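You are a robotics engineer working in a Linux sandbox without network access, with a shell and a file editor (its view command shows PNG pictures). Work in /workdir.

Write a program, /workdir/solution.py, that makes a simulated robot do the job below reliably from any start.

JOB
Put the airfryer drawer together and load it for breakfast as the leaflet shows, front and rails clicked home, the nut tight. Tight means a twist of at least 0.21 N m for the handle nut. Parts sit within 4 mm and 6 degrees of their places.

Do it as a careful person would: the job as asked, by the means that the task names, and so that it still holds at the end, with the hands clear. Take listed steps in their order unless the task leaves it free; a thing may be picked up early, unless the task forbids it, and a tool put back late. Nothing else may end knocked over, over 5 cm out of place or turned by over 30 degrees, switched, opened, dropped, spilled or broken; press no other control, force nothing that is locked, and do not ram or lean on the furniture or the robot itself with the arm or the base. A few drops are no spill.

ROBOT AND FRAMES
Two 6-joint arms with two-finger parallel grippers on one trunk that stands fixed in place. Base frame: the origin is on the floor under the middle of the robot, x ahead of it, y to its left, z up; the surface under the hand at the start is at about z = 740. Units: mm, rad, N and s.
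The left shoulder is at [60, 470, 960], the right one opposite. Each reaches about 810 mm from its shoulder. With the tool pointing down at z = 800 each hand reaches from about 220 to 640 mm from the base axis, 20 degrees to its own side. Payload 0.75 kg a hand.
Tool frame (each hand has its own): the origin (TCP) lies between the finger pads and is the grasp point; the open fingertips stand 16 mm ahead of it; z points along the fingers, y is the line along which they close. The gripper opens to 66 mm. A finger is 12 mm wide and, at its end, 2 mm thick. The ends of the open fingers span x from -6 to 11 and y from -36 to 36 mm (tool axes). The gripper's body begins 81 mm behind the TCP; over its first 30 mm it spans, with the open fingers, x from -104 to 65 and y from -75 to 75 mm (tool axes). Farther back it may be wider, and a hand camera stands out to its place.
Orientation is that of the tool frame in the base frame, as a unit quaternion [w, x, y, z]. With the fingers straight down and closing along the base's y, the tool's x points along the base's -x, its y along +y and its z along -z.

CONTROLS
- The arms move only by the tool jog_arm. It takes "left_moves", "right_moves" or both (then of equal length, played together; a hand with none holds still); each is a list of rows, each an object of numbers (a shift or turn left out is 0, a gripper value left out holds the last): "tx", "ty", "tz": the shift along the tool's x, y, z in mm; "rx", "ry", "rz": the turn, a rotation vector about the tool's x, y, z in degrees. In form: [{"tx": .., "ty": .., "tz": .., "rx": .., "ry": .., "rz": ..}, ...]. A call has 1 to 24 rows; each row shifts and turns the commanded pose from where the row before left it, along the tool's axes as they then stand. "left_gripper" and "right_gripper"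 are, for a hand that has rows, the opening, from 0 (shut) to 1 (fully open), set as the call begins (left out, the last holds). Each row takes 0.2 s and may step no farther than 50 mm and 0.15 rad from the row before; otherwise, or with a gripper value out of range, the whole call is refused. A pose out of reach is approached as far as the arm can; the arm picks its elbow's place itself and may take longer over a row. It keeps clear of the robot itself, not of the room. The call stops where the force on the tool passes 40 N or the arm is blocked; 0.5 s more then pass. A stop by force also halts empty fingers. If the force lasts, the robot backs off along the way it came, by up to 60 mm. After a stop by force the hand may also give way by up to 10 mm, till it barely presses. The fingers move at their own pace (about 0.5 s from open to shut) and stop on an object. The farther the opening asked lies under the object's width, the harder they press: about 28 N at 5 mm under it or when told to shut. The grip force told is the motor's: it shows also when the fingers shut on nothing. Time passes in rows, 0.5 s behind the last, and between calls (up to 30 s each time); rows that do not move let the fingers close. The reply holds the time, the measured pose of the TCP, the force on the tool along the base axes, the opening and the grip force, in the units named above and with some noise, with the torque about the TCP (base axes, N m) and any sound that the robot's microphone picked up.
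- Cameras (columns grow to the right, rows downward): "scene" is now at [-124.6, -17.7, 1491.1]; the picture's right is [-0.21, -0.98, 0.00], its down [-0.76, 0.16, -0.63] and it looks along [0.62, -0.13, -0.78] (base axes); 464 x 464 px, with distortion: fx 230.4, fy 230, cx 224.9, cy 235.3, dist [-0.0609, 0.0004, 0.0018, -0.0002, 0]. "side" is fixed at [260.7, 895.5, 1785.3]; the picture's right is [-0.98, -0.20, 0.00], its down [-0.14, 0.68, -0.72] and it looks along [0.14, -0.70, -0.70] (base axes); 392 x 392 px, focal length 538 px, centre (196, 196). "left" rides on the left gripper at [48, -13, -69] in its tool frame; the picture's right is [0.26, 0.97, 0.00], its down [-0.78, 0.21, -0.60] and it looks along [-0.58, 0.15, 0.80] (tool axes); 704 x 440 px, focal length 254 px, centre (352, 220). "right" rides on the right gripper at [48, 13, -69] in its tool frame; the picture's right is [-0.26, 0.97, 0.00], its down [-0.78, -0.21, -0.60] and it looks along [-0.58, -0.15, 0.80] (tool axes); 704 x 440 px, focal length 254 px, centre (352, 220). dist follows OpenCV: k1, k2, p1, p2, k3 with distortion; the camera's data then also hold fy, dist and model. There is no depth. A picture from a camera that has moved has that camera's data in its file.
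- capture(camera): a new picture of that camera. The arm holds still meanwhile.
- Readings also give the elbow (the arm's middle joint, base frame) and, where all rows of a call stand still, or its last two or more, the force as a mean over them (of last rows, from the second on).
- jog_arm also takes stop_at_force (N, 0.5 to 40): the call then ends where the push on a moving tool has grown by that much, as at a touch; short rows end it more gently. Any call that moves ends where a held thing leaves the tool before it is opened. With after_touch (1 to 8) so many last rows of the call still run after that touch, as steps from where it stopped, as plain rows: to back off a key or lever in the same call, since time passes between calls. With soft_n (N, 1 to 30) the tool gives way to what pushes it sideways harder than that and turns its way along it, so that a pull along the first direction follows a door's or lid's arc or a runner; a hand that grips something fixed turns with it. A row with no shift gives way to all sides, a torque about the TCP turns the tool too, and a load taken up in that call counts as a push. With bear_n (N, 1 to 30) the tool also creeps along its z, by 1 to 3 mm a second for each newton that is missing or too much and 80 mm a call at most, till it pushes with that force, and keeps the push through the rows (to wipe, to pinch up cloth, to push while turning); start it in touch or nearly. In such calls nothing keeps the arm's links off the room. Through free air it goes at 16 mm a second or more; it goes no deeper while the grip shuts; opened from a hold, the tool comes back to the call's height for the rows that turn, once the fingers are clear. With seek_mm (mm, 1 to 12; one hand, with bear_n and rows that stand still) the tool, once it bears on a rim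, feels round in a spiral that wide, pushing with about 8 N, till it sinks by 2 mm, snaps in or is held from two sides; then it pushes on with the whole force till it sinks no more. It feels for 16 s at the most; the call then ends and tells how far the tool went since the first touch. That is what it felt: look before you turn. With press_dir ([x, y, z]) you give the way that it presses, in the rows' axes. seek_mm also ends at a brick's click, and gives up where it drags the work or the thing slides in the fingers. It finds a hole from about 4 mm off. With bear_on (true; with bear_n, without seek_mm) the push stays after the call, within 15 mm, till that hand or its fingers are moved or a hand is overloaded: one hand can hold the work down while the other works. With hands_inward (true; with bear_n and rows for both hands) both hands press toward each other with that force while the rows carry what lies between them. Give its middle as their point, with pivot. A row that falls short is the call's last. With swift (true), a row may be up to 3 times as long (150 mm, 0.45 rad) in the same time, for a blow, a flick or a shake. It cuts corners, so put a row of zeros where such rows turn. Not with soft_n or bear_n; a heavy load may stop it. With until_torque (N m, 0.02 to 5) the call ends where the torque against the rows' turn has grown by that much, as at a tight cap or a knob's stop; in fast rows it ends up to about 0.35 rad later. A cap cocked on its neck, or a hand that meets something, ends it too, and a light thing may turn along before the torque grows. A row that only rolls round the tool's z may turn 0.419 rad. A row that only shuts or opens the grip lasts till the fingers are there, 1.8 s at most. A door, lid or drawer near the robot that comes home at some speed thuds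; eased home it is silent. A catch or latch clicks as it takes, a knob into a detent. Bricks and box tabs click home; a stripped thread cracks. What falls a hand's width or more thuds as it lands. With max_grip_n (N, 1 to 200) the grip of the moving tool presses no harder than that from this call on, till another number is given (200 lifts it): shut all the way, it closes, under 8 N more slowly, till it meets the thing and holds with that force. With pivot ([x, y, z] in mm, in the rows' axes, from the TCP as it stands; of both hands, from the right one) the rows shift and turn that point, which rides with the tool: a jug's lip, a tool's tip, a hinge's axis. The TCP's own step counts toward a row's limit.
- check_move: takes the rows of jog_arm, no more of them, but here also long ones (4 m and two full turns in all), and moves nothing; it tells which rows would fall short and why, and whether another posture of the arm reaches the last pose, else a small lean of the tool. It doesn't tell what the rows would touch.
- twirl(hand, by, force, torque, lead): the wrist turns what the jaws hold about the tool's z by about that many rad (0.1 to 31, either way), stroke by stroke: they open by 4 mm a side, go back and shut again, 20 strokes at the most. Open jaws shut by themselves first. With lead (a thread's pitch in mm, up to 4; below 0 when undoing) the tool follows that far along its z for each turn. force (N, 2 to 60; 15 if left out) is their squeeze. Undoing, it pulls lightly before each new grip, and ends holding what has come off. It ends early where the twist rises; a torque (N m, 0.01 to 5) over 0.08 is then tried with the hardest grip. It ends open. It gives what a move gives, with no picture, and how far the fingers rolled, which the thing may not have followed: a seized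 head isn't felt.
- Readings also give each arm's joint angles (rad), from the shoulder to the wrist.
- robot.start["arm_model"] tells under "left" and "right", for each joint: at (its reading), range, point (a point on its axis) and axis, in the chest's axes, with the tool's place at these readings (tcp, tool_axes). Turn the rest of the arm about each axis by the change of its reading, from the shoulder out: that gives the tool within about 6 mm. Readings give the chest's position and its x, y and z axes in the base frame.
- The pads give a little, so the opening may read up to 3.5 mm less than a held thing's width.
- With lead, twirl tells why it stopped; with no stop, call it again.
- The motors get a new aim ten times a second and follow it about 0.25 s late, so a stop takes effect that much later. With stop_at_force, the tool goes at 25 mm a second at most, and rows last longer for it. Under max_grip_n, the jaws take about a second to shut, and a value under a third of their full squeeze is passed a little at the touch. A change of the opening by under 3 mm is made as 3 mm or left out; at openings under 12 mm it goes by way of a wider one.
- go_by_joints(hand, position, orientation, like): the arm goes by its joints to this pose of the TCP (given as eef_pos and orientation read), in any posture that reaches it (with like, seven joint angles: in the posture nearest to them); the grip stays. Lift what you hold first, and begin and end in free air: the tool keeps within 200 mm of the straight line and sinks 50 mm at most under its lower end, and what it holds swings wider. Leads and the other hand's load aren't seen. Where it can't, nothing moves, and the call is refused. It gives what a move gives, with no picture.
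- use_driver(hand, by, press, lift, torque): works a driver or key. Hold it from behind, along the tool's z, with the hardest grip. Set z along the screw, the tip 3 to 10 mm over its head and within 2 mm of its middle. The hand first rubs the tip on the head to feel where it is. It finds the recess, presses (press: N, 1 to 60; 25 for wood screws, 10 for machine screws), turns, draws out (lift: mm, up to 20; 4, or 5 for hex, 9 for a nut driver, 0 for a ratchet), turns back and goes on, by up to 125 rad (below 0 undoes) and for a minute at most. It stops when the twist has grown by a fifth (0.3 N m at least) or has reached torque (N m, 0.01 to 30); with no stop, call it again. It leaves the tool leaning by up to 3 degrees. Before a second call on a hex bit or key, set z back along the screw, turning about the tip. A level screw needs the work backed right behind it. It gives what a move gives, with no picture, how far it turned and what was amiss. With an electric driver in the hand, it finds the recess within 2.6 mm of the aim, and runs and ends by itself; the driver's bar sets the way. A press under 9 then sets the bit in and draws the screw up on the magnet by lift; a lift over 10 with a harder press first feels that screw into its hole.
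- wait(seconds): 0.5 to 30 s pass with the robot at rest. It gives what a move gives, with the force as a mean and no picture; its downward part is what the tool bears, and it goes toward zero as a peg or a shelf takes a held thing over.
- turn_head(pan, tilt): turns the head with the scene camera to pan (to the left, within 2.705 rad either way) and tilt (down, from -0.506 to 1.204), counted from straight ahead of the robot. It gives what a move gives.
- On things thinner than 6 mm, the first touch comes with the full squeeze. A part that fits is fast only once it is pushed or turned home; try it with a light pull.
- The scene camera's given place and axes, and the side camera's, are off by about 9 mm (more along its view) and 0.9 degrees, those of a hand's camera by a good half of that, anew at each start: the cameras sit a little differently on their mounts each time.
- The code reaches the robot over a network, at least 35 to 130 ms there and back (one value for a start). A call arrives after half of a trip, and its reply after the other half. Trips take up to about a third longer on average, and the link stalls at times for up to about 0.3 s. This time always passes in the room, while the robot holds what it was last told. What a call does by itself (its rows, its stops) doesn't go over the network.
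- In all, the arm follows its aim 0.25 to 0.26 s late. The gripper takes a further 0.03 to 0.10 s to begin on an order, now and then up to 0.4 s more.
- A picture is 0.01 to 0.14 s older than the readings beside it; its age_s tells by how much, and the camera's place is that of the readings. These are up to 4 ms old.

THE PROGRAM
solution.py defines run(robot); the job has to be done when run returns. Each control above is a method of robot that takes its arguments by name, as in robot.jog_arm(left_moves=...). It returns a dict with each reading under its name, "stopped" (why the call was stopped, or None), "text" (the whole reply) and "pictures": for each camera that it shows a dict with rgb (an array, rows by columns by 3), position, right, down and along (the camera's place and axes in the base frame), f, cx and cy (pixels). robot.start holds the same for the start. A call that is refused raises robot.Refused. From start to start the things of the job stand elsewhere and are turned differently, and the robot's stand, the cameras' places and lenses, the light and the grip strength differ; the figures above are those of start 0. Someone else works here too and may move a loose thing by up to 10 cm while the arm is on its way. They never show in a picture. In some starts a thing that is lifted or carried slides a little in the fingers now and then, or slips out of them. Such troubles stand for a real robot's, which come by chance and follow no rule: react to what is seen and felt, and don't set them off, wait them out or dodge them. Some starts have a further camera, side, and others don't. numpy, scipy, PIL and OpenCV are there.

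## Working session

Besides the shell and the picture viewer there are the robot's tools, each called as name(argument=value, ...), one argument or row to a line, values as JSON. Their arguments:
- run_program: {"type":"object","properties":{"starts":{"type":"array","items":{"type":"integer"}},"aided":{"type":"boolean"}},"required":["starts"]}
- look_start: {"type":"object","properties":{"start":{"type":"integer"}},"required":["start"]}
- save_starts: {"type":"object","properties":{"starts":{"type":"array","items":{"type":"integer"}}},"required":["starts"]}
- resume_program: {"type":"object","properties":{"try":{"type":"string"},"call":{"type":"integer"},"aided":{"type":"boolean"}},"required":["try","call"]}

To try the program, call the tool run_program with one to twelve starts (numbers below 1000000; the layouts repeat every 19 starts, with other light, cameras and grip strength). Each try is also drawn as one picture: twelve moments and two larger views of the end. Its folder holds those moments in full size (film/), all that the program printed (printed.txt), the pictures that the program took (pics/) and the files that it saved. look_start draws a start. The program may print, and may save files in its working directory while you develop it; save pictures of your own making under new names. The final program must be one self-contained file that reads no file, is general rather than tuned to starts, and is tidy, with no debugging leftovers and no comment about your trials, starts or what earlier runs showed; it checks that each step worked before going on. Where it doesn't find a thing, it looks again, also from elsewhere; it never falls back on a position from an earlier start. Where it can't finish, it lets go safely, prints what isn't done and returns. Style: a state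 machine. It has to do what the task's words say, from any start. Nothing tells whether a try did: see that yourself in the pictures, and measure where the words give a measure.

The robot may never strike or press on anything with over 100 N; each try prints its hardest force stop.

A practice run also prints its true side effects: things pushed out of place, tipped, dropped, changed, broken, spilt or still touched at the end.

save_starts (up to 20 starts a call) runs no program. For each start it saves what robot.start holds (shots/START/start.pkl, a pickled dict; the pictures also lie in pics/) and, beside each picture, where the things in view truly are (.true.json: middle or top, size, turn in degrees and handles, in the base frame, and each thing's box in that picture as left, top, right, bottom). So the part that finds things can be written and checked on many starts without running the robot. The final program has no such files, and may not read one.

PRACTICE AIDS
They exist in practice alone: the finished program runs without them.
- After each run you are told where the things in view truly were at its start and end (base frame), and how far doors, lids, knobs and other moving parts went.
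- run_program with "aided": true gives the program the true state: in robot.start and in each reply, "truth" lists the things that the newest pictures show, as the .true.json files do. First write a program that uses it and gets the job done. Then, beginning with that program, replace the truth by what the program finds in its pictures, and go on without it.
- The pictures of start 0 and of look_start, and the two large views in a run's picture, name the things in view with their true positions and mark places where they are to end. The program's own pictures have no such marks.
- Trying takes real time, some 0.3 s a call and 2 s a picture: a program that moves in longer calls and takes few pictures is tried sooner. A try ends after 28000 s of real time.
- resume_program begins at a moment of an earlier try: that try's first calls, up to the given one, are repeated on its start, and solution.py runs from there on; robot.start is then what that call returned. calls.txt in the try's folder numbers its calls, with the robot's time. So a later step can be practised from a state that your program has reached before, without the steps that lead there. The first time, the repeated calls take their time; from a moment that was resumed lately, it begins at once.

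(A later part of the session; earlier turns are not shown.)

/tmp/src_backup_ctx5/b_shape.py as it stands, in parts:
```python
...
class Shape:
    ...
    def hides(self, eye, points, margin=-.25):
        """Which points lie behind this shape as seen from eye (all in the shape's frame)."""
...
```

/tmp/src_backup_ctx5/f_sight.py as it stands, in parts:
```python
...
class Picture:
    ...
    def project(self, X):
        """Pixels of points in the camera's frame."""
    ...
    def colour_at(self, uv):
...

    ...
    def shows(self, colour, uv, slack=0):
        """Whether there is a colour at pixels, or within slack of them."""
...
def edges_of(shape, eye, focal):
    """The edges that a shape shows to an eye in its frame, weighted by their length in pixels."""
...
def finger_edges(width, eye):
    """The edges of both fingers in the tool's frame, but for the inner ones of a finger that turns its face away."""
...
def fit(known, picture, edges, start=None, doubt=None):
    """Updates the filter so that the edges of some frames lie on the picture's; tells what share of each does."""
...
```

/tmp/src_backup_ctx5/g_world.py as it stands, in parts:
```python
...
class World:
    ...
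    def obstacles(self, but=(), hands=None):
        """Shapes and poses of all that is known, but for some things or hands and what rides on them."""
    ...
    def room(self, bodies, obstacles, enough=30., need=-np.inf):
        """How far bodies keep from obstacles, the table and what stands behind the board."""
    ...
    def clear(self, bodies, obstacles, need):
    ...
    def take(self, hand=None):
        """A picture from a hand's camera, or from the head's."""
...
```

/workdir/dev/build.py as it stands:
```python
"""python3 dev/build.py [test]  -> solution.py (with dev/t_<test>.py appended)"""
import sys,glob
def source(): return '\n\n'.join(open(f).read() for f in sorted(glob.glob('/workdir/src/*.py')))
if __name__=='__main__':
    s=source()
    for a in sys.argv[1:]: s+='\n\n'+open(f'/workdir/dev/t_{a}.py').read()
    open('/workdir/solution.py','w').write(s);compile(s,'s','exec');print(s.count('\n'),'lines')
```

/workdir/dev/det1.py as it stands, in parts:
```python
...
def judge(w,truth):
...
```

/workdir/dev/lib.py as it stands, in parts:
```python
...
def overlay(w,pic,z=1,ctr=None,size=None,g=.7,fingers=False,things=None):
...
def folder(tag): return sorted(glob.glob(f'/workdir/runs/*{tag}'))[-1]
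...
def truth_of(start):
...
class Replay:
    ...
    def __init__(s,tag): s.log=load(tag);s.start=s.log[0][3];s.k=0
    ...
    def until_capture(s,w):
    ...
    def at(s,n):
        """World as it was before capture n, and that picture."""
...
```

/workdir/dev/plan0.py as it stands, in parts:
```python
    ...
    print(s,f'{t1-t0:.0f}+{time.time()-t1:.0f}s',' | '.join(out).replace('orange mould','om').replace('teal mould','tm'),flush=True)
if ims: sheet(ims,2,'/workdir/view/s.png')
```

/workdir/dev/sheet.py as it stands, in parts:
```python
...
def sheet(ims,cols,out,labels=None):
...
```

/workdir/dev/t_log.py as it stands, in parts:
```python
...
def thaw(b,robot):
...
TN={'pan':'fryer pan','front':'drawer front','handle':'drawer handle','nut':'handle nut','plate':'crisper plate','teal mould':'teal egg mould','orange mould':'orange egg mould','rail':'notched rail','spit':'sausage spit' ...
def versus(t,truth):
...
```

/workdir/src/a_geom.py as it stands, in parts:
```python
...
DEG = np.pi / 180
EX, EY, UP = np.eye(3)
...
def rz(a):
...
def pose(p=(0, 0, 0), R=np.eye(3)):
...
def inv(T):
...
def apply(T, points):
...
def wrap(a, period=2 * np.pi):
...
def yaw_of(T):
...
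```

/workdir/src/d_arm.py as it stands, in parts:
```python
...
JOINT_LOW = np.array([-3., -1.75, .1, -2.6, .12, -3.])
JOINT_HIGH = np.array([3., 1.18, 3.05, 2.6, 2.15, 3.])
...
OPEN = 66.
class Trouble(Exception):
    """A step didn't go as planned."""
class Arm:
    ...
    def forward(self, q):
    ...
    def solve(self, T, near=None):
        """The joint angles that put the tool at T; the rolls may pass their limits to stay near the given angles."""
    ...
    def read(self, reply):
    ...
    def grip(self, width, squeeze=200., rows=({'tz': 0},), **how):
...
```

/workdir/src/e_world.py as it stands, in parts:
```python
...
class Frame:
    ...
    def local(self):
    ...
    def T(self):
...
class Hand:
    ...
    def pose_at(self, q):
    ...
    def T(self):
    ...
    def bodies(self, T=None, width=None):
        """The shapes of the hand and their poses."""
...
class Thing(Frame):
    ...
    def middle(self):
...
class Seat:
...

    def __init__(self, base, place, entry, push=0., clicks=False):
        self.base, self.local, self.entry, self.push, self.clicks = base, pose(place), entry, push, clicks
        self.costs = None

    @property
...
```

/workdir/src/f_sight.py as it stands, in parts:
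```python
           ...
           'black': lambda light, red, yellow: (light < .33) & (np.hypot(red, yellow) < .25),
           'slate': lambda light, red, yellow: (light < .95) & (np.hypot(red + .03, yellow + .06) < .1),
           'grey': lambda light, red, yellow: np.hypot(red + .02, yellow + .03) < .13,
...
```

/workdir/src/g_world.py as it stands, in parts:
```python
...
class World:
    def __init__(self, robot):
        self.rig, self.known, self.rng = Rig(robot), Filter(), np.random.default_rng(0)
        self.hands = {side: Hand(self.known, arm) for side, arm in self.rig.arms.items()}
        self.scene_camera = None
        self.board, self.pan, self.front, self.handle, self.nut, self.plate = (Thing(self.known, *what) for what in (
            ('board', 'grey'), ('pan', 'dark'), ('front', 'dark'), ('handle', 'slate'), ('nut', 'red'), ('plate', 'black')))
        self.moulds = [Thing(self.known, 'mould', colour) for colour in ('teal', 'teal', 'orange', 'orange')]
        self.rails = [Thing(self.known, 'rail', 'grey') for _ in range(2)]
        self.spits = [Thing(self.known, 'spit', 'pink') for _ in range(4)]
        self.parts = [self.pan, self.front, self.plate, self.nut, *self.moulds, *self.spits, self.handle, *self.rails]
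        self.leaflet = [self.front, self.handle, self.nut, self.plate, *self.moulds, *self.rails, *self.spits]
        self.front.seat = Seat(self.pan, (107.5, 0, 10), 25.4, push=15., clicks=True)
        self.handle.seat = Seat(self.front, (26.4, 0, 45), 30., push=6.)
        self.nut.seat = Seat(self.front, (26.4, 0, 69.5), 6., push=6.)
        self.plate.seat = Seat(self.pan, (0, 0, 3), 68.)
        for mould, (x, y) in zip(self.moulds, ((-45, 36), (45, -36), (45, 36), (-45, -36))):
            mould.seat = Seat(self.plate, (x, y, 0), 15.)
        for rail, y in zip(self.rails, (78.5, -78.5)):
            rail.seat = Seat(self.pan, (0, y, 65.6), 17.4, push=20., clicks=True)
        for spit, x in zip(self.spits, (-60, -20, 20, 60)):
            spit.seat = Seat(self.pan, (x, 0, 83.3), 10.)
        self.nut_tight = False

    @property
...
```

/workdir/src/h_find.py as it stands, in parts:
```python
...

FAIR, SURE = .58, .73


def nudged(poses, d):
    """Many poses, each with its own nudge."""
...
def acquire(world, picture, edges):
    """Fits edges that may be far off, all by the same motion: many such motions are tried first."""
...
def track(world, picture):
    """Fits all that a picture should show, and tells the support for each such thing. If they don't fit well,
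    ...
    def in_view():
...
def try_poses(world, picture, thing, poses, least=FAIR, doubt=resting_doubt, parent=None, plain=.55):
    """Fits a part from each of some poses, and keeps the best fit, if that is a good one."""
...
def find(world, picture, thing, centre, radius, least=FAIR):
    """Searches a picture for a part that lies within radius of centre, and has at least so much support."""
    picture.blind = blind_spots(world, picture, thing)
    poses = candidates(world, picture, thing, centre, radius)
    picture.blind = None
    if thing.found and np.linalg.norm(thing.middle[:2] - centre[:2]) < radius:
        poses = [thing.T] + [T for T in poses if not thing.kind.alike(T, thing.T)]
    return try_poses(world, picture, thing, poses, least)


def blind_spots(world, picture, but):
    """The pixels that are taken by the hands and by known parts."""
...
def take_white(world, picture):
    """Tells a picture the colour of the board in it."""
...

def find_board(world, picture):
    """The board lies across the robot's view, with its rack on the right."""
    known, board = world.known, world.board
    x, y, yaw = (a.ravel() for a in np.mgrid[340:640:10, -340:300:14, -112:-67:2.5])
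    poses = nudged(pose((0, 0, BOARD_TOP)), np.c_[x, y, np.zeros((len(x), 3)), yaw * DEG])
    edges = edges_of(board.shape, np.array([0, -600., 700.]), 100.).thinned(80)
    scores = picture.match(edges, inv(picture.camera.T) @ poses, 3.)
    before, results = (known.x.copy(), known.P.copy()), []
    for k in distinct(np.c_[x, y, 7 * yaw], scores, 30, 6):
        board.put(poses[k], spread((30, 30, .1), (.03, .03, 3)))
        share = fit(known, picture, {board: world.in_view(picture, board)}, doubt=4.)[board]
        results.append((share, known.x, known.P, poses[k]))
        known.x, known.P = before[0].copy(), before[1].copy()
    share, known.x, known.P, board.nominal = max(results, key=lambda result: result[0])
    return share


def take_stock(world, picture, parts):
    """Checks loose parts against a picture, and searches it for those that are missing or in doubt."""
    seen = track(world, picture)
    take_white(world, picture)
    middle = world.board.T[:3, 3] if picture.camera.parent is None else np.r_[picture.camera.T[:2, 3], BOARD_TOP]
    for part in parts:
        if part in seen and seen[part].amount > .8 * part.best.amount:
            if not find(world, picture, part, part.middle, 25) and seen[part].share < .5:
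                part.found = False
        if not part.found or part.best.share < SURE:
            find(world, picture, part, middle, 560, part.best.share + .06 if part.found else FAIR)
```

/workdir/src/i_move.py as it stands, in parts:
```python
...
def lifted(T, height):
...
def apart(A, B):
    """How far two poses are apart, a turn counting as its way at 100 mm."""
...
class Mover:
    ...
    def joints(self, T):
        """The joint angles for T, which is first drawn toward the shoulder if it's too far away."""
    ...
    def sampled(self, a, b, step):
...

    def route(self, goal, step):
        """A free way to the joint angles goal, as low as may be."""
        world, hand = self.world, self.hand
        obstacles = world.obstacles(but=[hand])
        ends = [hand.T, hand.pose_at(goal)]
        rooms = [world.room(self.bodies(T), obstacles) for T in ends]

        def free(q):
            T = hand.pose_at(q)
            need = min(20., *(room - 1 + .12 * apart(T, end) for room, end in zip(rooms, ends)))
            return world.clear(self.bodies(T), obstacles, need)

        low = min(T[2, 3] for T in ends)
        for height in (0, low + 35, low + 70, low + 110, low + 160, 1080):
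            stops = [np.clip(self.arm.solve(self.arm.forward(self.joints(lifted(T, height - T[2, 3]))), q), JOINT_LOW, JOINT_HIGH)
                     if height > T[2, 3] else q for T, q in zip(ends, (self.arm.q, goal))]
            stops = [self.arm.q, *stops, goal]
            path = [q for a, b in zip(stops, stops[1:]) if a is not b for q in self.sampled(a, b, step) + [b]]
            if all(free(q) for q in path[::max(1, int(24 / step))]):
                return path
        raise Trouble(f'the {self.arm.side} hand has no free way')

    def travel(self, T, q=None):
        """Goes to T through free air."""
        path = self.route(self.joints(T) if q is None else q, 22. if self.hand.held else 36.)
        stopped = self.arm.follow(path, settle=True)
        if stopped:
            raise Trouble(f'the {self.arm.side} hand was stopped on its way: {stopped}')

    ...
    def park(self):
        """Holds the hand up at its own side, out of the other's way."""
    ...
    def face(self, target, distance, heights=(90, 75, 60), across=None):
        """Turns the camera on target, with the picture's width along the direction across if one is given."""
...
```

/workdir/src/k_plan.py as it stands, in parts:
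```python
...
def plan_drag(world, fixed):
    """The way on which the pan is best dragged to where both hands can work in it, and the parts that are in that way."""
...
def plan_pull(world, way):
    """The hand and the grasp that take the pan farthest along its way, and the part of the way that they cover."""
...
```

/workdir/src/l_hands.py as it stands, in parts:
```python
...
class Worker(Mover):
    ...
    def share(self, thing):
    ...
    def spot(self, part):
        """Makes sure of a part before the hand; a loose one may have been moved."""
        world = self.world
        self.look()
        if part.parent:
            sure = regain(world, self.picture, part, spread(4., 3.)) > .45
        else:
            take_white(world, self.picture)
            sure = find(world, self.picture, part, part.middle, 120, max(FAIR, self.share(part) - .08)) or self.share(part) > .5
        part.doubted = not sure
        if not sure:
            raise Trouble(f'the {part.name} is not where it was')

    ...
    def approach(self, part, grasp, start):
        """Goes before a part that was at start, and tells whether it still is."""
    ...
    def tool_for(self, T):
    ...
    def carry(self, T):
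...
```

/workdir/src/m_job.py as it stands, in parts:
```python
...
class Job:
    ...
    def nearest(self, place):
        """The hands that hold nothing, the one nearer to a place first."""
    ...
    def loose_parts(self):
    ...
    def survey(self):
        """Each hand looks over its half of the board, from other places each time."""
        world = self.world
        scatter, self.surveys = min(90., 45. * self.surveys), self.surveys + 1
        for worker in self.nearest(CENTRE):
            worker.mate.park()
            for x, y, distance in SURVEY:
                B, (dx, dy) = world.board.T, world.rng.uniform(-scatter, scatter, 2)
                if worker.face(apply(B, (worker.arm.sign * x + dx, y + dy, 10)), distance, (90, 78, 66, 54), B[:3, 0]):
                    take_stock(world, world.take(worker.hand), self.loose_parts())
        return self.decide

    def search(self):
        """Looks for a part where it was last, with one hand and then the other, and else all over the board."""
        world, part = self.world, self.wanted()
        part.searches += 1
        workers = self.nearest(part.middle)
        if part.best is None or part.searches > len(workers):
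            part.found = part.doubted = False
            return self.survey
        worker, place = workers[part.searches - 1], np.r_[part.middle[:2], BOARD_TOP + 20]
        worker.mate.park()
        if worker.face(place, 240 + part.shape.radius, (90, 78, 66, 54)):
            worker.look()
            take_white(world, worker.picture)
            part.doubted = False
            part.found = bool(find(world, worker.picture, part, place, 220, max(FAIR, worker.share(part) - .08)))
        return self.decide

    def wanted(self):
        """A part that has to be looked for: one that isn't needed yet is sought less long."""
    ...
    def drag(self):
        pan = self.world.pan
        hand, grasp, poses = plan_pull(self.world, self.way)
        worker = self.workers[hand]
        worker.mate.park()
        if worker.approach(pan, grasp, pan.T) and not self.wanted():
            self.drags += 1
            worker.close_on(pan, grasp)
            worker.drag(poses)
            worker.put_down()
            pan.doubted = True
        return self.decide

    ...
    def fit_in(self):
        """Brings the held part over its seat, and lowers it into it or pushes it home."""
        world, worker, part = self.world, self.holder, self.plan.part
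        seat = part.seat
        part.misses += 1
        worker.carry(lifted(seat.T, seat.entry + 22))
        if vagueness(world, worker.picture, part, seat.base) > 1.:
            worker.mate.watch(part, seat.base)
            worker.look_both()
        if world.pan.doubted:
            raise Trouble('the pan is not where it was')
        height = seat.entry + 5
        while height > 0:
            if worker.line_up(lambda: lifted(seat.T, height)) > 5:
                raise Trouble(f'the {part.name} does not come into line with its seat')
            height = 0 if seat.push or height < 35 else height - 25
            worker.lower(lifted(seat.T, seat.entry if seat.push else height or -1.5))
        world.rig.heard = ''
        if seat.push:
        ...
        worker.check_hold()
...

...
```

```bash
cd /workdir/dev; export OMP_NUM_THREADS=1 OPENBLAS_NUM_THREADS=1; cat >> lib.py <<'EOF'
def state(tag,n):
    R=Replay(tag);return thaw(open(folder(tag)+f'/state_{n}.pk','rb').read(),R),R
def pp(T): return f'({T[0,3]:.0f},{T[1,3]:.0f},{yaw_of(T)/DEG:.0f})'
def true_at(R,n,name):
    return [(e[0],t['centre'],t['yaw'],t['tilt']) for e in R.log if e[0]==n for t in e[3].get('truth',[]) if t['name']==TN[name]]
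EOF
cat > tmp.py <<'EOF'
from lib import *
for tag,ns in (('025_start0',(93,113,132,149,168,183)),('025_start14',(119,134,139,158,162))):
  for n in ns:
    job,R=state(tag,n);w=job.world
    way,bl=plan_drag(w,job.fixed)
    s=f'{n} est {pp(w.pan.T)} c{apply(w.pan.T,w.pan.shape.centre)[:2]} true {true_at(R,n,"pan")} way {len(way)} -> {pp(way[-1])} {[b.name for b in bl]}'
    if len(way)>1:
        h,g,p=plan_pull(w,way);s+=f' pull {h.arm.side} {g.point} {g.tilt} to {pp(p[-1])}'
    print(s,[p.name for p in w.parts if p.doubted])
EOF
python3 tmp.py; sed -n '/^\[134\] == arr/,/^\[168\]/p' ../runs/025_start14/trace.txt | grep look | cut -c1-200
```

```text
93 est (508,-95,-89) c[ 508.45 -106.5 ] true [(93, [495.0, -111.0, 789.0], -90.0, 0)] way 7 -> (388,-55,-149) [] pull right [  0.  -78.5  64. ] -10 to (388,-55,-149) []
113 est (398,-59,34) c[408.78 -51.55] true [(113, [378.0, -68.0, 789.0], -147.0, 0)] way 12 -> (398,-59,-161) [] pull right [ 0.  78.5 64. ] 0 to (398,-59,-161) []
132 est (421,-56,7) c[432.34 -54.99] true [(132, [421.0, -59.0, 789.0], 6.0, 0)] way 13 -> (401,-56,-173) [] pull right [  0.  -78.5  64. ] -10 to (401,-56,-173) []
149 est (396,-58,8) c[408.65 -56.54] true [(149, [376.0, -63.0, 789.0], -173.0, 0)] way 12 -> (396,-58,-157) [] pull right [  0.  -78.5  64. ] 0 to (396,-58,-157) []
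168 est (398,-51,-150) c[386.4  -58.77] true [(168, [395.0, -51.0, 789.0], 29.0, 0)] way 2 -> (398,-71,-150) [] pull right [ 0.  78.5 64. ] 0 to (398,-71,-150) []
183 est (394,-66,-150) c[382.49 -73.47] true [(183, [392.0, -65.0, 789.0], 29.0, 0)] way 1 -> (394,-66,-150) [] []
119 est (636,-121,-89) c[ 635.19 -132.34] true [(119, [629.0, -145.0, 789.0], -89.0, 0)] way 11 -> (436,-21,-74) [] pull right [93.5  0.  64. ] -20 to (436,-21,-74) []
134 est (446,-30,102) c[442.88 -17.64] true [(134, [443.0, -51.0, 789.0], -78.0, 0)] way 13 -> (426,-30,-78) [] pull right [-93.5   0.   64. ] -10 to (446,-30,-48) []
139 est (444,-30,-77) c[445.47 -41.13] true [(139, [443.0, -51.0, 789.0], -78.0, 0)] way 2 -> (424,-30,-77) [] pull right [93.5  0.  64. ] 0 to (424,-30,-77) []
158 est (435,-36,99) c[432.97 -23.51] true [(158, [433.0, -56.0, 789.0], -81.0, 0)] way 12 -> (435,-16,-66) [] pull right [-93.5   0.   64. ] -10 to (435,-36,-51) []
162 est (434,-36,-81) c[435.93 -46.88] true [(162, [433.0, -56.0, 789.0], -81.0, 0)] way 2 -> (434,-16,-66) [] pull right [  0.  -78.5  64. ] 0 to (434,-16,-66) []
[139]   look r pan:0.71/60 rail:0.78/27 
[143]   look r pan:0.70/82 front:0.78/28 rail:0.63/44 
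[145]   look r pan:0.56/100 front:0.83/25 
[158]   look r board:0.84/30 pan:0.83/63 
[162]   look r pan:0.70/68 handle:0.80/26 rail:0.75/41 
[165]   look r board:0.84/36 pan:0.72/68 
[168]   look r pan:0.77/72 rail:0.77/39 
```

```bash
cd /workdir/dev; export OMP_NUM_THREADS=1 OPENBLAS_NUM_THREADS=1; cat > tmp.py <<'EOF'
from lib import *
ims=[]
for tag,n in (('025_start0',113),('025_start0',149),('025_start14',134),('025_start14',158)):
    R=Replay(tag);w,p=R.at(n);seen=track(w,p);take_white(w,p);print(n,'tracked',round(seen[w.pan].share,2),round(seen[w.pan].amount))
    ims.append(overlay(w,p,1.,g=.6))
    T0=w.pan.T
    for T in (T0,T0@pose(R=rz(np.pi))):
        s=try_poses(w,p,w.pan,[T],.3);print('   ',pp(w.pan.T),s and (round(s.share,2),round(s.amount),round(s.evidence,1)))
        e=w.in_view(p,w.pan);whole=edges_of(w.pan.shape,apply(inv(T),p.camera.T[:3,3]),p.focal[0]).weight.sum();print('   plain',e.weight.sum()/whole)
sheet(ims,2,'/workdir/view/s.png')
EOF
python3 tmp.py
```

```text
113 tracked 0.84 65
    (401,-56,-146) (0.86, 59, np.float64(23.7))
   plain 0.6874677652025788
    (398,-59,34) (0.8, 75, np.float64(26.4))
   plain 0.6486822024595557
149 tracked 0.8 75
    (401,-57,-172) (0.83, 59, np.float64(22.5))
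   plain 0.8289045326519365
    (397,-58,8) (0.76, 79, np.float64(24.3))
   plain 0.7167085022842103
134 tracked 0.78 65
    (445,-28,-78) (0.85, 58, np.float64(23.3))
   plain 0.6842225385477776
    (446,-30,102) (0.76, 79, np.float64(24.5))
   plain 0.7635842152167824
158 tracked 0.83 63
    (434,-33,-80) (0.85, 53, np.float64(21.5))
   plain 0.7572742338984155
    (435,-37,100) (0.68, 80, np.float64(18.2))
   plain 0.7235797000730742
```

View /workdir/view/s.png

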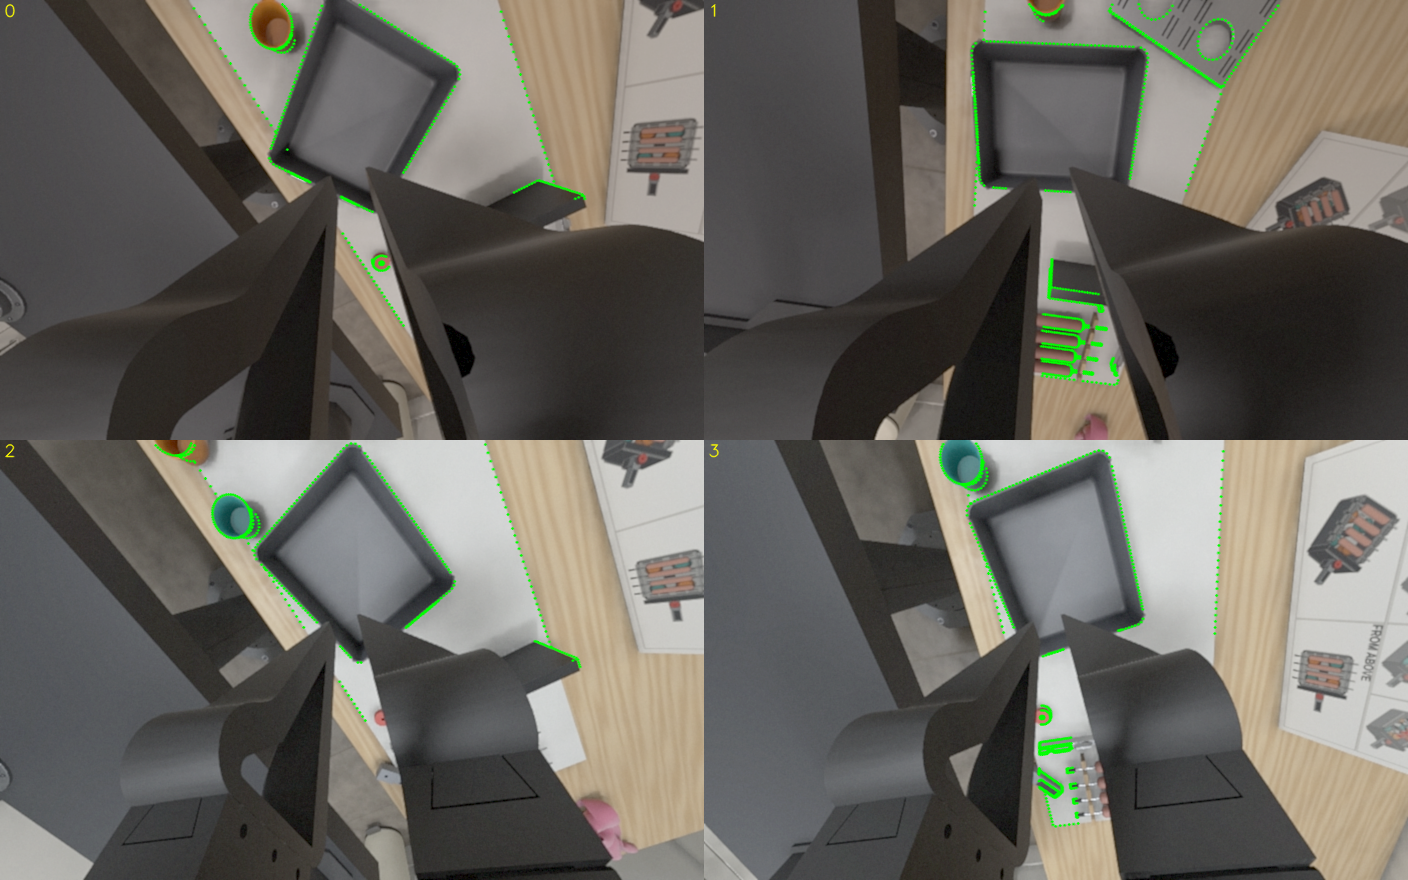

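```bash
cd /workdir/dev; export OMP_NUM_THREADS=1 OPENBLAS_NUM_THREADS=1; cat > tmp.py <<'EOF'
from lib import *
def why(m,goalT):
    w=m.world;hand=m.hand;goal=m.joints(goalT);obst=w.obstacles(but=[hand]);ends=[hand.T,hand.pose_at(goal)]
    rooms=[w.room(m.bodies(T),obst) for T in ends];print('rooms',rooms,'q',m.arm.q,goal,ends[0][:3,3],ends[1][:3,3])
    low=min(T[2,3] for T in ends)
    for height in (0,low+35,low+70,low+110,low+160,1080):
        stops=[np.clip(m.arm.solve(m.arm.forward(m.joints(lifted(T,height-T[2,3]))),q),JOINT_LOW,JOINT_HIGH) if height>T[2,3] else q for T,q in zip(ends,(m.arm.q,goal))]
        stops=[m.arm.q,*stops,goal];path=[q for a,b in zip(stops,stops[1:]) if a is not b for q in m.sampled(a,b,22)+[b]]
        bad=[]
        for k,q in enumerate(path):
            T=hand.pose_at(q);need=min(20.,*(room-1+.12*apart(T,end) for room,end in zip(rooms,ends)));r=w.room(m.bodies(T),obst)
            if r<need: bad.append((k,round(r,1),round(need,1)))
        print(round(height),len(path),bad[:3],bad[-2:])
job,R=state('025_start0',196);m=job.holder;p=m.hand.held
why(m,m.tool_for(lifted(p.seat.T,p.seat.entry+22)))
job,R=state('025_start14',79);m=job.holder;p=m.hand.held
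why(m,m.tool_for(lifted(job.plan.target,25)))
EOF
python3 tmp.py | sed 's/np.float64//g'; sed -n '/^\[67[0-9]\]/p;/^\[68[0-9]\]/p' ../runs/025_start14/trace.txt | cut -c1-200
```

```text
rooms [(22.804284018371543), (1.309855144891415)] q [0.38 0.54 1.47 0.01 1.13 0.34] [ 0.98  0.24  1.86 -0.01  0.96  2.02] [ 517.67 -286.91  859.94] [ 299.36 -125.08  887.  ]
0 14 [(1, (12.0), 20.0), (2, (14.2), 20.0), (3, (10.5), 20.0)] [(10, (-9.5), (5.1)), (11, (-9.6), (2.7))]
895 19 [(6, (11.0), 20.0), (7, (-5.8), 20.0), (8, (-9.7), (17.6))] [(15, (1.0), (1.3)), (16, (1.0), (1.3))]
930 22 [(8, (17.6), 20.0), (9, (17.2), 20.0), (10, (17.9), (18.4))] [(10, (17.9), (18.4)), (19, (0.9), (2.9))]
970 25 [(22, (-0.1), (2.8))] [(22, (-0.1), (2.8))]
1020 30 [(27, (0.8), (2.9))] [(27, (0.8), (2.9))]
1080 35 [(32, (-0.5), (2.8))] [(32, (-0.5), (2.8))]
rooms [(25.27460184272016), (20.29314702532919)] q [ 0.9   0.7   1.45 -0.05  1.02 -0.67] [0.57 0.5  1.82 0.01 0.87 1.55] [369.48 -84.39 794.93] [ 406.68 -243.16  793.14]
0 17 [(12, (9.4), 20.0), (13, (2.4), 20.0), (14, (7.8), 20.0)] [(13, (2.4), 20.0), (14, (7.8), 20.0)]
828 23 [(15, (9.2), 20.0), (16, (2.5), 20.0), (17, (7.6), 20.0)] [(16, (2.5), 20.0), (17, (7.6), 20.0)]
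863 27 [(17, (11.9), 20.0), (18, (11.8), 20.0), (19, (11.7), 20.0)] [(23, (19.1), 20.0), (24, (19.4), 20.0)]
903 29 [(24, (17.4), 20.0), (25, (17.4), 20.0), (26, (18.3), 20.0)] [(25, (17.4), 20.0), (26, (18.3), 20.0)]
953 35 [(29, (19.7), 20.0), (30, (14.1), 20.0), (31, (15.4), 20.0)] [(31, (15.4), 20.0), (32, (17.4), 20.0)]
1080 45 [(40, (5.7), 20.0), (41, (9.0), 20.0), (42, (14.0), 20.0)] [(41, (9.0), 20.0), (42, (14.0), 20.0)]
[673]   closed 19.5 [ 0.2  0.  -1.2] rot[0.  0.2 0. ]
[675]   look r board:0.85/37 front:0.73/84  grip [-0.5  0.2  1.6] rot[ 1.2 -1.1 -0.7] w19.5
[675] == fit_in front (1547 s, real 825, cpu 332)
[675] !! fit_in: the right hand has no free way
[675] == recover  (1547 s, real 826, cpu 332)
[677]   look r board:0.85/37 front:0.75/86  grip [-0.6  0.1  1.8] rot[ 1.1 -1.  -0.6] w19.5
[678]    jog_arm: stopped in row 8 (right hand): the held thing left the tool; the commanded pose is now the measured one 
[678] !! recover: the right hand was stopped: stopped in row 8 (right hand): the held thing left the tool; the commanded pose is now the measured one
[678] == recover  (1553 s, real 828, cpu 332)
[680]   look r board:0.85/41 front:0.22/72  grip [-0.6  0.1  1.8] rot[ 1.1 -1.  -0.6] w0.0
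[680] !! recover: the front has left the fingers
[680] == recover  (1555 s, real 830, cpu 333)
```

```bash
cd /workdir; export OMP_NUM_THREADS=1 OPENBLAS_NUM_THREADS=1; cat > dev/ed.py <<'EOF'
def sub(f,a,b,n=1):
    f='/workdir/src/'+[x for x in __import__('os').listdir('/workdir/src') if x.startswith(f)][0] if '/' not in f else f
    s=open(f).read(); assert s.count(a)>=1,(f,a); open(f,'w').write(s.replace(a,b) if n==0 else s.replace(a,b,n))
def between(f,a,b,new):
    f='/workdir/src/'+[x for x in __import__('os').listdir('/workdir/src') if x.startswith(f)][0] if '/' not in f else f
    s=open(f).read(); i=s.index(a); j=s.index(b,i+1) if b else len(s); open(f,'w').write(s[:i]+new+s[j:])
EOF
cd dev; python3 - <<'EOF'
from ed import *
between('i_',"    def route(self","    def travel(",'''    def ascent(self, T, q, height, step):
        """The joint angles from q, at which the tool is at T, straight up to a height."""
        path = [q]
        for rise in np.linspace(0, height - T[2, 3], int((height - T[2, 3]) / step) + 2)[1:] if height > T[2, 3] else ():
            path.append(np.clip(path[-1] + wrap(self.joints(lifted(T, rise)) - path[-1]), JOINT_LOW, JOINT_HIGH))
        return path

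    def route(self, goal, step):
        """A free way to the joint angles goal, as low as may be: up, across and down."""
        world, hand = self.world, self.hand
        obstacles = world.obstacles(but=[hand])
        ends = [hand.T, hand.pose_at(goal)]
        rooms = [world.room(self.bodies(T), obstacles) for T in ends]

        def free(path, growth):
            for q in path[::max(1, int(24 / step))]:
                T = hand.pose_at(q)
                need = min(20., *(room - 2 + max(growth * apart(T, end), apart(T, end) / 4 - 40) for room, end in zip(rooms, ends)))
                if not world.clear(self.bodies(T), obstacles, need):
                    return False
            return True

        low = min(T[2, 3] for T in ends)
        for height in (0, low + 35, low + 70, low + 110, low + 160, 1080):
            up, down = (self.ascent(T, q, height, step) for T, q in zip(ends, (self.arm.q, goal)))
            across = self.sampled(up[-1], down[-1], step)
            if free(across, .15) and free(up[1:] + down[1:], 0):
                return up[1:] + up[-1:] * (len(up) > 1) + across + down[::-1]
        raise Trouble(f'the {self.arm.side} hand has no free way')

''')
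sub('i_',"""        obstacles = world.obstacles(but=[hand])
        for T, q, _ in sorted(world.views""","""        if self.arm.width < OPEN - 5:
            self.arm.grip(OPEN)
        obstacles = world.obstacles(but=[hand])
        for T, q, _ in sorted(world.views""")
sub('e_',"""    def __init__(self, base, place, entry, push=0., clicks=False):
        self.base, self.local, self.entry, self.push, self.clicks = base, pose(place), entry, push, clicks
        self.costs = None
""","""    def __init__(self, base, place, entry, push=0., clicks=False, aside=0.):
        self.base, self.local, self.entry, self.push, self.clicks = base, pose(place), entry, push, clicks
        self.waiting, self.costs = pose((aside, 0, entry + 22)), None
""")
sub('g_',"25.4, push=15., clicks=True)","25.4, push=15., clicks=True, aside=12.)")
sub('g_',"        self.nut_tight = False\n","        self.nut_tight, self.ledge_votes = False, 0.\n")
sub('m_',"worker.carry(lifted(seat.T, seat.entry + 22))","worker.carry(seat.T @ seat.waiting)")
sub('h_',"""    if thing.found and np.linalg.norm(thing.middle[:2] - centre[:2]) < radius:
""","""    if thing is world.pan and thing.best:
        poses = [T if abs(wrap(yaw_of(T) - yaw_of(thing.T))) < np.pi / 2 else T @ HALF_TURN for T in poses]
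    if thing.found and np.linalg.norm(thing.middle[:2] - centre[:2]) < radius:
""")
sub('h_',"FAIR, SURE = .58, .73\n","FAIR, SURE = .58, .73\nHALF_TURN = pose(R=rz(np.pi))\nLEDGE = np.mgrid[104:115:5, -20:21:5, 10:11].reshape(3, -1).T\n")
sub('h_',"""def find_board(""",'''def weigh_ends(world, picture):
    """The pan looks the same from both ends but for its ledge: each picture that shows the ground at an end has a vote."""
    pan, C = world.pan, picture.camera.T
    picture.blind = blind_spots(world, picture, pan)
    for vote, T in ((1, pan.T), (-1, pan.T @ HALF_TURN)):
        X = apply(inv(C) @ T, LEDGE)
        uv = picture.project(X)
        plain = picture.free(uv) & (X[:, 2] > 30) & ~pan.shape.hides(apply(inv(T), C[:3, 3]), LEDGE + UP, 4.)
        dark = picture.shows('dark', uv[plain])
        world.ledge_votes += vote * (2 * dark.sum() - len(dark)) / len(LEDGE)
    picture.blind = None
    if world.ledge_votes < 0:
        pan.nominal, world.ledge_votes = pan.nominal @ HALF_TURN, -world.ledge_votes


def find_board(''')
sub('h_',"""            find(world, picture, part, middle, 560, part.best.share + .06 if part.found else FAIR)
""","""            find(world, picture, part, middle, 560, part.best.share + .06 if part.found else FAIR)
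    if world.pan.found and not world.front.parent:
        weigh_ends(world, picture)
""")
sub('l_',"max(FAIR, self.share(part) - .08))","max(FAIR, self.share(part) + .02))")
sub('m_',"""            part.found = bool(find(world, worker.picture, part, place, 220, max(FAIR, worker.share(part) - .08)))
""","""            share = worker.share(part)
            part.found = bool(find(world, worker.picture, part, place, 220, max(FAIR, share + .02))) or share > FAIR
""")
sub('m_',"""        if worker.approach(pan, grasp, pan.T) and not self.wanted():
            self.drags += 1
""","""        self.drags += 1
        if worker.approach(pan, grasp, pan.T) and not self.wanted():
""")
EOF
cat > tmp.py <<'EOF'
from lib import *
import lib
old=weigh_ends
def we(w,p):
    a=w.ledge_votes;y=yaw_of(w.pan.T);old(w,p);out.append(f'{w.ledge_votes:.1f}'+('F' if abs(wrap(yaw_of(w.pan.T)-y))>1 else ''))
lib.weigh_ends=we
print(open('det1.py').read())
R=Replay('025_start14');print([ (e[0],t) for e in R.log[-3:] for t in e[3].get('truth',[]) if t['name']=='drawer front'][-1:])
EOF
python3 tmp.py; ls ../runs | tr '\n' ' '
```

```text
from lib import *
def judge(w,truth):
    o=versus(w.board,truth)[0]*[1,1,0];truth=[dict(x,centre=x['centre']+o) for x in truth];errs={t:versus(t,truth) for t in w.parts if t.found};off=np.median([e[0] for e in errs.values()],0);bad=[]
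    A=np.array([apply(t.T,t.shape.centre)[:2]-[450,0] for t in errs]);E=np.array([e[0][:2] for e in errs.values()]);ok=np.linalg.norm(E-off[:2],axis=1)<20
    M=np.c_[A,np.ones(len(A))];co=np.linalg.lstsq(M[ok],E[ok],rcond=None)[0]
    for k,(t,(e,x)) in enumerate(errs.items()):
        r=np.r_[E[k]-M[k]@co,e[2]];per=t.kind.rests[0][1]
        dy=wrap(yaw_of(t.T)-x['yaw']*DEG,per)/DEG if per and t.T[2,2]>.5 else 0
        if np.abs(r).max()>3.5 or abs(dy)>4: bad.append(f'{t.name}{np.round(r).astype(int)}y{dy:.0f}({t.best.share:.2f}/{t.best.amount:.0f})')
    return f'off {np.round(off+o).astype(int)} '+' '.join(bad+[t.name+' MISSING' for t in w.parts if not t.found])
if __name__=='__main__':
  V='-v' in sys.argv
  for s in [int(a) for a in sys.argv[1:] if a!='-v']:
    R=Replay(f'start{s}');w=World(R);n=0;truth=truth_of(s);t0=time.time();ims=[]
    while (name:=R.until_capture(w)):
        h=w.hands.get(name);pic=w.take(h);t1=time.time()
        if n<4:
            e={h:finger_edges(h.arm.width,h.camera.local[:3,3])}
            sup=acquire(w,pic,e) if n%2==0 else fit(w.known,pic,e)
        else:
            if n==4: find_board(w,pic)
            take_stock(w,pic,[w.pan,w.front,w.nut]+w.moulds+w.spits if n==4 else w.parts)
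            ims.append(overlay(w,pic,.75) if h else overlay(w,pic,1.5,size=(528,330)))
            if V: print(n,name,'%.1fs'%(time.time()-t1),judge(w,truth))
        n+=1
    print(s,'%.0fs'%(time.time()-t0),judge(w,truth))
  sheet(ims,3,'/workdir/view/s.png')

[(680, {'name': 'drawer front', 'centre': [487.0, -250.0, 779.0], 'size': [48.0, 170.0, 84.0], 'yaw': -149.0, 'tilt': 38, 'foot_top_z': [731.0, 826.0]})]
002_start0 003_start0 004_start0 005_start0 006_start0 006_start1 006_start2 006_start3 006_start4 006_start5 006_start6 006_start7 007_start0 007_start1 008_start1 008_start2 008_start3 009_start1 010_start100 010_start101 010_start102 010_start103 010_start104 010_start105 010_start106 010_start107 010_start108 010_start109 011_start114 012_start133 012_start135 012_start136 012_start138 012_start140 012_start141 012_start143 012_start144 012_start148 012_start149 012_start150 013_start0 014_start0 015_start0 016_start0 017_start0 018_start0 019_start0 020_start0 021_start0 022_start0 023_start14 024_start14 025_start0 025_start14 
```

```bash
cd /workdir/dev; export OMP_NUM_THREADS=1 OPENBLAS_NUM_THREADS=1; python3 - <<'EOF'
from ed import *
between('h_',"    for vote, T in ((1, pan.T)","        dark = ",'''    for vote, T in ((1, pan.T), (-1, pan.T @ HALF_TURN)):
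        X = apply(inv(C) @ T, LEDGE)
        uv = picture.project(X)
        walled = pan.shape.hides(apply(HALF_TURN @ inv(T), C[:3, 3]), apply(HALF_TURN, LEDGE), 4.)
        plain = picture.free(uv) & (X[:, 2] > 30) & ~walled
''')
sub('/workdir/dev/det1.py',"            ims.append(","            votes.append(f'{w.ledge_votes:.1f}')\n            ims.append(")
sub('/workdir/dev/det1.py',"ims=[]","ims=[];votes=[]")
sub('/workdir/dev/det1.py',"judge(w,truth))\n  sheet","judge(w,truth),' '.join(votes))\n  sheet")
EOF
(python3 det1.py 133 135 136 138 140 141 > /tmp/a.txt &  python3 det1.py 143 144 148 149 150 > /tmp/b.txt; wait; cat /tmp/a.txt /tmp/b.txt)
```

```text
133 26s off [ 5 10  0]  1.0 2.0 3.0 3.6 4.0 5.0 5.0 6.0 7.0
135 23s off [ 7 11  0]  1.0 2.0 2.1 3.1 4.1 4.7 4.7 4.7 5.7
136 33s off [ 1 10  0]  1.0 2.0 2.0 3.0 4.0 3.2 3.2 3.2 3.2
138 21s off [15  3  0]  1.0 2.0 2.7 3.5 3.8 4.8 5.4 6.0 6.0
140 24s off [12 15  0] teal mould[ 0  1 -5]y0(0.64/19) 1.0 1.8 1.8 2.0 3.0 4.0 5.0 6.0 6.0
141 18s off [16 22  0]  1.0 1.3 1.3 1.3 0.7 1.7 2.7 2.7 3.7
143 19s off [12 -5  0]  1.0 1.0 1.9 1.9 2.9 3.9 3.9 4.9 5.5
144 25s off [11  2  0] pan[ -7 -21   0]y-180(0.84/60) 0.3 0.6 0.6 0.9 1.9 1.4 1.4 0.4 0.1
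148 27s off [ 22 -15   0]  1.0 2.0 2.0 2.6 2.6 3.5 3.5 4.5 5.0
149 26s off [ 2 -2  0]  1.0 0.2 0.2 0.2 0.2 1.2 1.2 1.2 2.2
150 17s off [27  7  0]  1.0 2.0 3.0 3.6 3.6 4.6 5.4 6.4 6.4
```

```bash
cd /workdir/dev; export OMP_NUM_THREADS=1 OPENBLAS_NUM_THREADS=1; cat > tmp.py <<'EOF'
from lib import *
import lib
old=weigh_ends
for s in (144,149,136):
    R=Replay(f'start{s}');w=World(R);n=0;truth=truth_of(s);ims=[]
    while (name:=R.until_capture(w)):
        h=w.hands.get(name);pic=w.take(h)
        if n<4:
            e={h:finger_edges(h.arm.width,h.camera.local[:3,3])}
            sup=acquire(w,pic,e) if n%2==0 else fit(w.known,pic,e)
        else:
            if n==4: find_board(w,pic)
            take_stock(w,pic,[w.pan,w.front,w.nut]+w.moulds+w.spits if n==4 else w.parts)
            pan,C=w.pan,pic.camera.T;pic.blind=blind_spots(w,pic,pan);o=f'{s} {n} {yaw_of(pan.T)/DEG:.0f} true {versus(pan,truth)[1]["yaw"]}'
            for T in (pan.T,pan.T@HALF_TURN):
                X=apply(inv(C)@T,LEDGE);uv=pic.project(X);walled=pan.shape.hides(apply(HALF_TURN@inv(T),C[:3,3]),apply(HALF_TURN,LEDGE),4.)
                plain=pic.free(uv)&(X[:,2]>30)&~walled
                if plain.any():
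                    rgb=(pic.colour_at(uv[plain])+2)/pic.camera.white;o+=f' | {plain.sum()} light {np.median(rgb.mean(1)):.2f} hue {np.median(np.log(rgb[:,0]/rgb[:,1])):.2f} {np.median(np.log(rgb[:,1]/rgb[:,2])):.2f}'
                else: o+=' | -'
            print(o);pic.blind=None
            if s==144: ims.append(overlay(w,pic,.75) if h else overlay(w,pic,1.5,size=(528,330)))
        n+=1
    if s==144: sheet(ims,3,'/workdir/view/s.png')
EOF
python3 tmp.py
```

```text
144 4 -108 true 72.0 | 27 light 0.56 hue -0.00 0.01 | -
144 5 74 true 72.0 | 26 light 0.23 hue -0.03 -0.05 | -
144 6 74 true 72.0 | - | -
144 7 73 true 72.0 | 7 light 0.26 hue -0.04 -0.04 | -
144 8 72 true 72.0 | 27 light 0.14 hue -0.04 -0.00 | -
144 9 72 true 72.0 | - | 27 light 0.53 hue -0.01 0.00
144 10 72 true 72.0 | - | -
144 11 72 true 72.0 | - | 27 light 0.46 hue -0.01 0.02
144 12 -108 true 72.0 | 27 light 0.49 hue 0.00 0.01 | -
149 4 -87 true -88.0 | 27 light 0.29 hue 0.01 -0.01 | -
149 5 -87 true -88.0 | - | 27 light 0.51 hue -0.00 0.01
149 6 -88 true -88.0 | - | -
149 7 -87 true -88.0 | - | -
149 8 -87 true -88.0 | - | -
149 9 -87 true -88.0 | 27 light 0.27 hue -0.01 -0.05 | -
149 10 -87 true -88.0 | - | -
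149 11 -87 true -88.0 | - | -
149 12 -87 true -88.0 | 27 light 0.26 hue -0.02 -0.06 | -
136 4 96 true 96.0 | 27 light 0.24 hue -0.01 -0.04 | -
136 5 96 true 96.0 | 27 light 0.27 hue -0.02 -0.06 | -
136 6 96 true 96.0 | - | -
136 7 96 true 96.0 | 27 light 0.25 hue -0.01 -0.05 | -
136 8 96 true 96.0 | 27 light 0.27 hue -0.02 -0.07 | -
136 9 97 true 96.0 | - | 27 light 0.27 hue 0.03 0.07
136 10 97 true 96.0 | - | -
136 11 96 true 96.0 | - | -
136 12 96 true 96.0 | - | -
```

View /workdir/view/s.png

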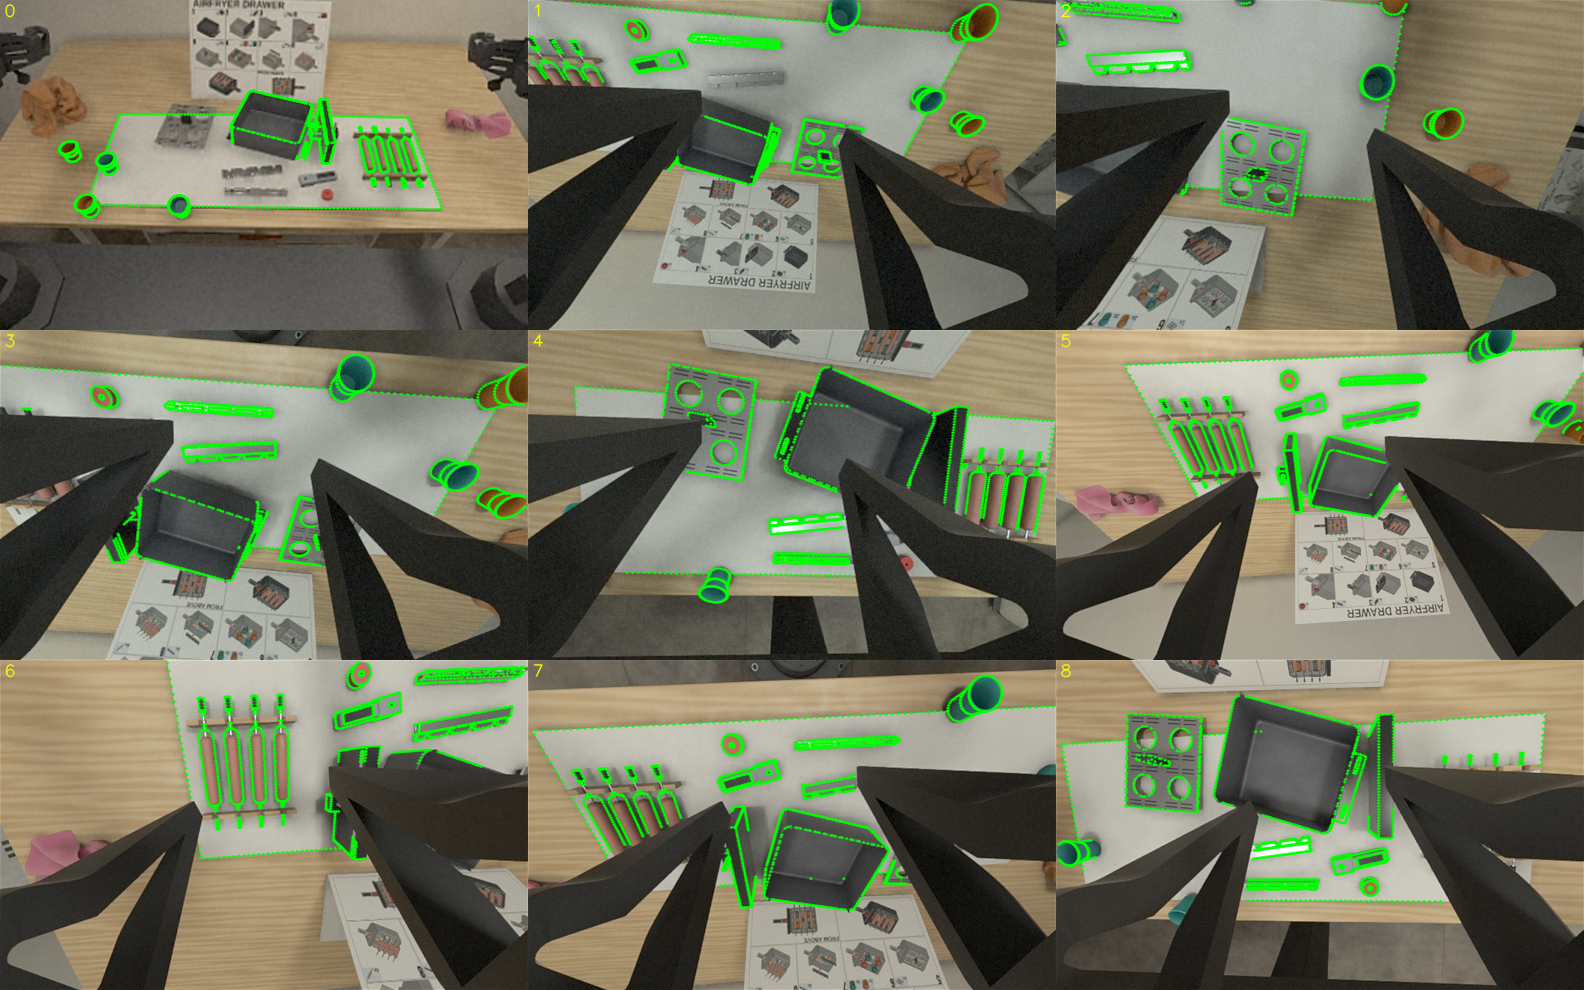

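```bash
cd /workdir/dev; export OMP_NUM_THREADS=1 OPENBLAS_NUM_THREADS=1; python3 - <<'EOF'
from ed import *
sub('h_',"picture.shows('dark', uv[plain])","picture.shows('charcoal', uv[plain])")
sub('f_',"""           'slate':""","""           'charcoal': lambda light, red, yellow: (light < .38) & (np.hypot(red + .03, yellow + .05) < .11),
           'slate':""")
sub('m_',"""                    take_stock(world, world.take(worker.hand), self.loose_parts())
        return self.decide
""","""                    take_stock(world, world.take(worker.hand), self.loose_parts())
        return self.find_ledge if world.pan.found else self.decide

    def find_ledge(self):
        \"\"\"Looks down beside the ends of the pan until it is plain which of them has the ledge.\"\"\"
        world = self.world
        for end in (150, -150, 200, -200):
            if world.ledge_votes >= 2:
                break
            place = apply(world.pan.T, (end, 0, 10))
            worker = self.nearest(place)[0]
            worker.mate.park()
            if worker.face(place, 300):
                take_stock(world, world.take(worker.hand), [])
        return self.decide
""")
EOF
(python3 det1.py 133 135 136 138 140 141 > /tmp/a.txt &  python3 det1.py 143 144 148 149 150 > /tmp/b.txt; wait; cat /tmp/a.txt /tmp/b.txt); cd ..; echo "job.troubles>=4 or spy.n>1100" > dev/stop.txt; python3 dev/build.py log
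```

```text
133 39s off [ 5 10  0]  1.0 2.0 3.0 3.6 4.6 5.6 5.6 6.5 7.1
135 32s off [ 7 11  0]  1.0 2.0 2.1 3.0 3.9 4.6 4.6 4.6 5.6
136 34s off [ 1 10  0]  0.9 1.9 1.9 2.5 3.4 4.1 4.1 4.1 4.1
138 29s off [15  3  0]  1.0 2.0 1.2 2.0 1.7 2.7 2.9 3.5 3.5
140 31s off [12 15  0] teal mould[ 0  1 -5]y0(0.64/19) 1.0 1.8 1.8 2.0 2.4 1.5 2.3 3.3 3.3
141 25s off [16 22  0]  1.0 1.3 1.3 1.3 2.3 3.2 4.2 4.2 5.2
143 26s off [12 -5  0]  1.0 1.0 1.9 1.9 2.8 3.8 3.8 4.8 5.4
144 36s off [11  1  0]  1.0 1.9 1.9 2.1 2.8 3.8 3.8 4.6 5.3
148 27s off [ 22 -15   0]  1.0 1.8 1.8 2.2 2.2 3.2 3.2 4.2 5.2
149 29s off [ 2 -2  0]  0.1 1.1 1.1 1.1 1.1 1.7 1.7 1.7 2.7
150 23s off [27  7  0]  1.0 2.0 3.0 4.0 4.0 5.0 5.9 6.9 6.9
2564 lines
```

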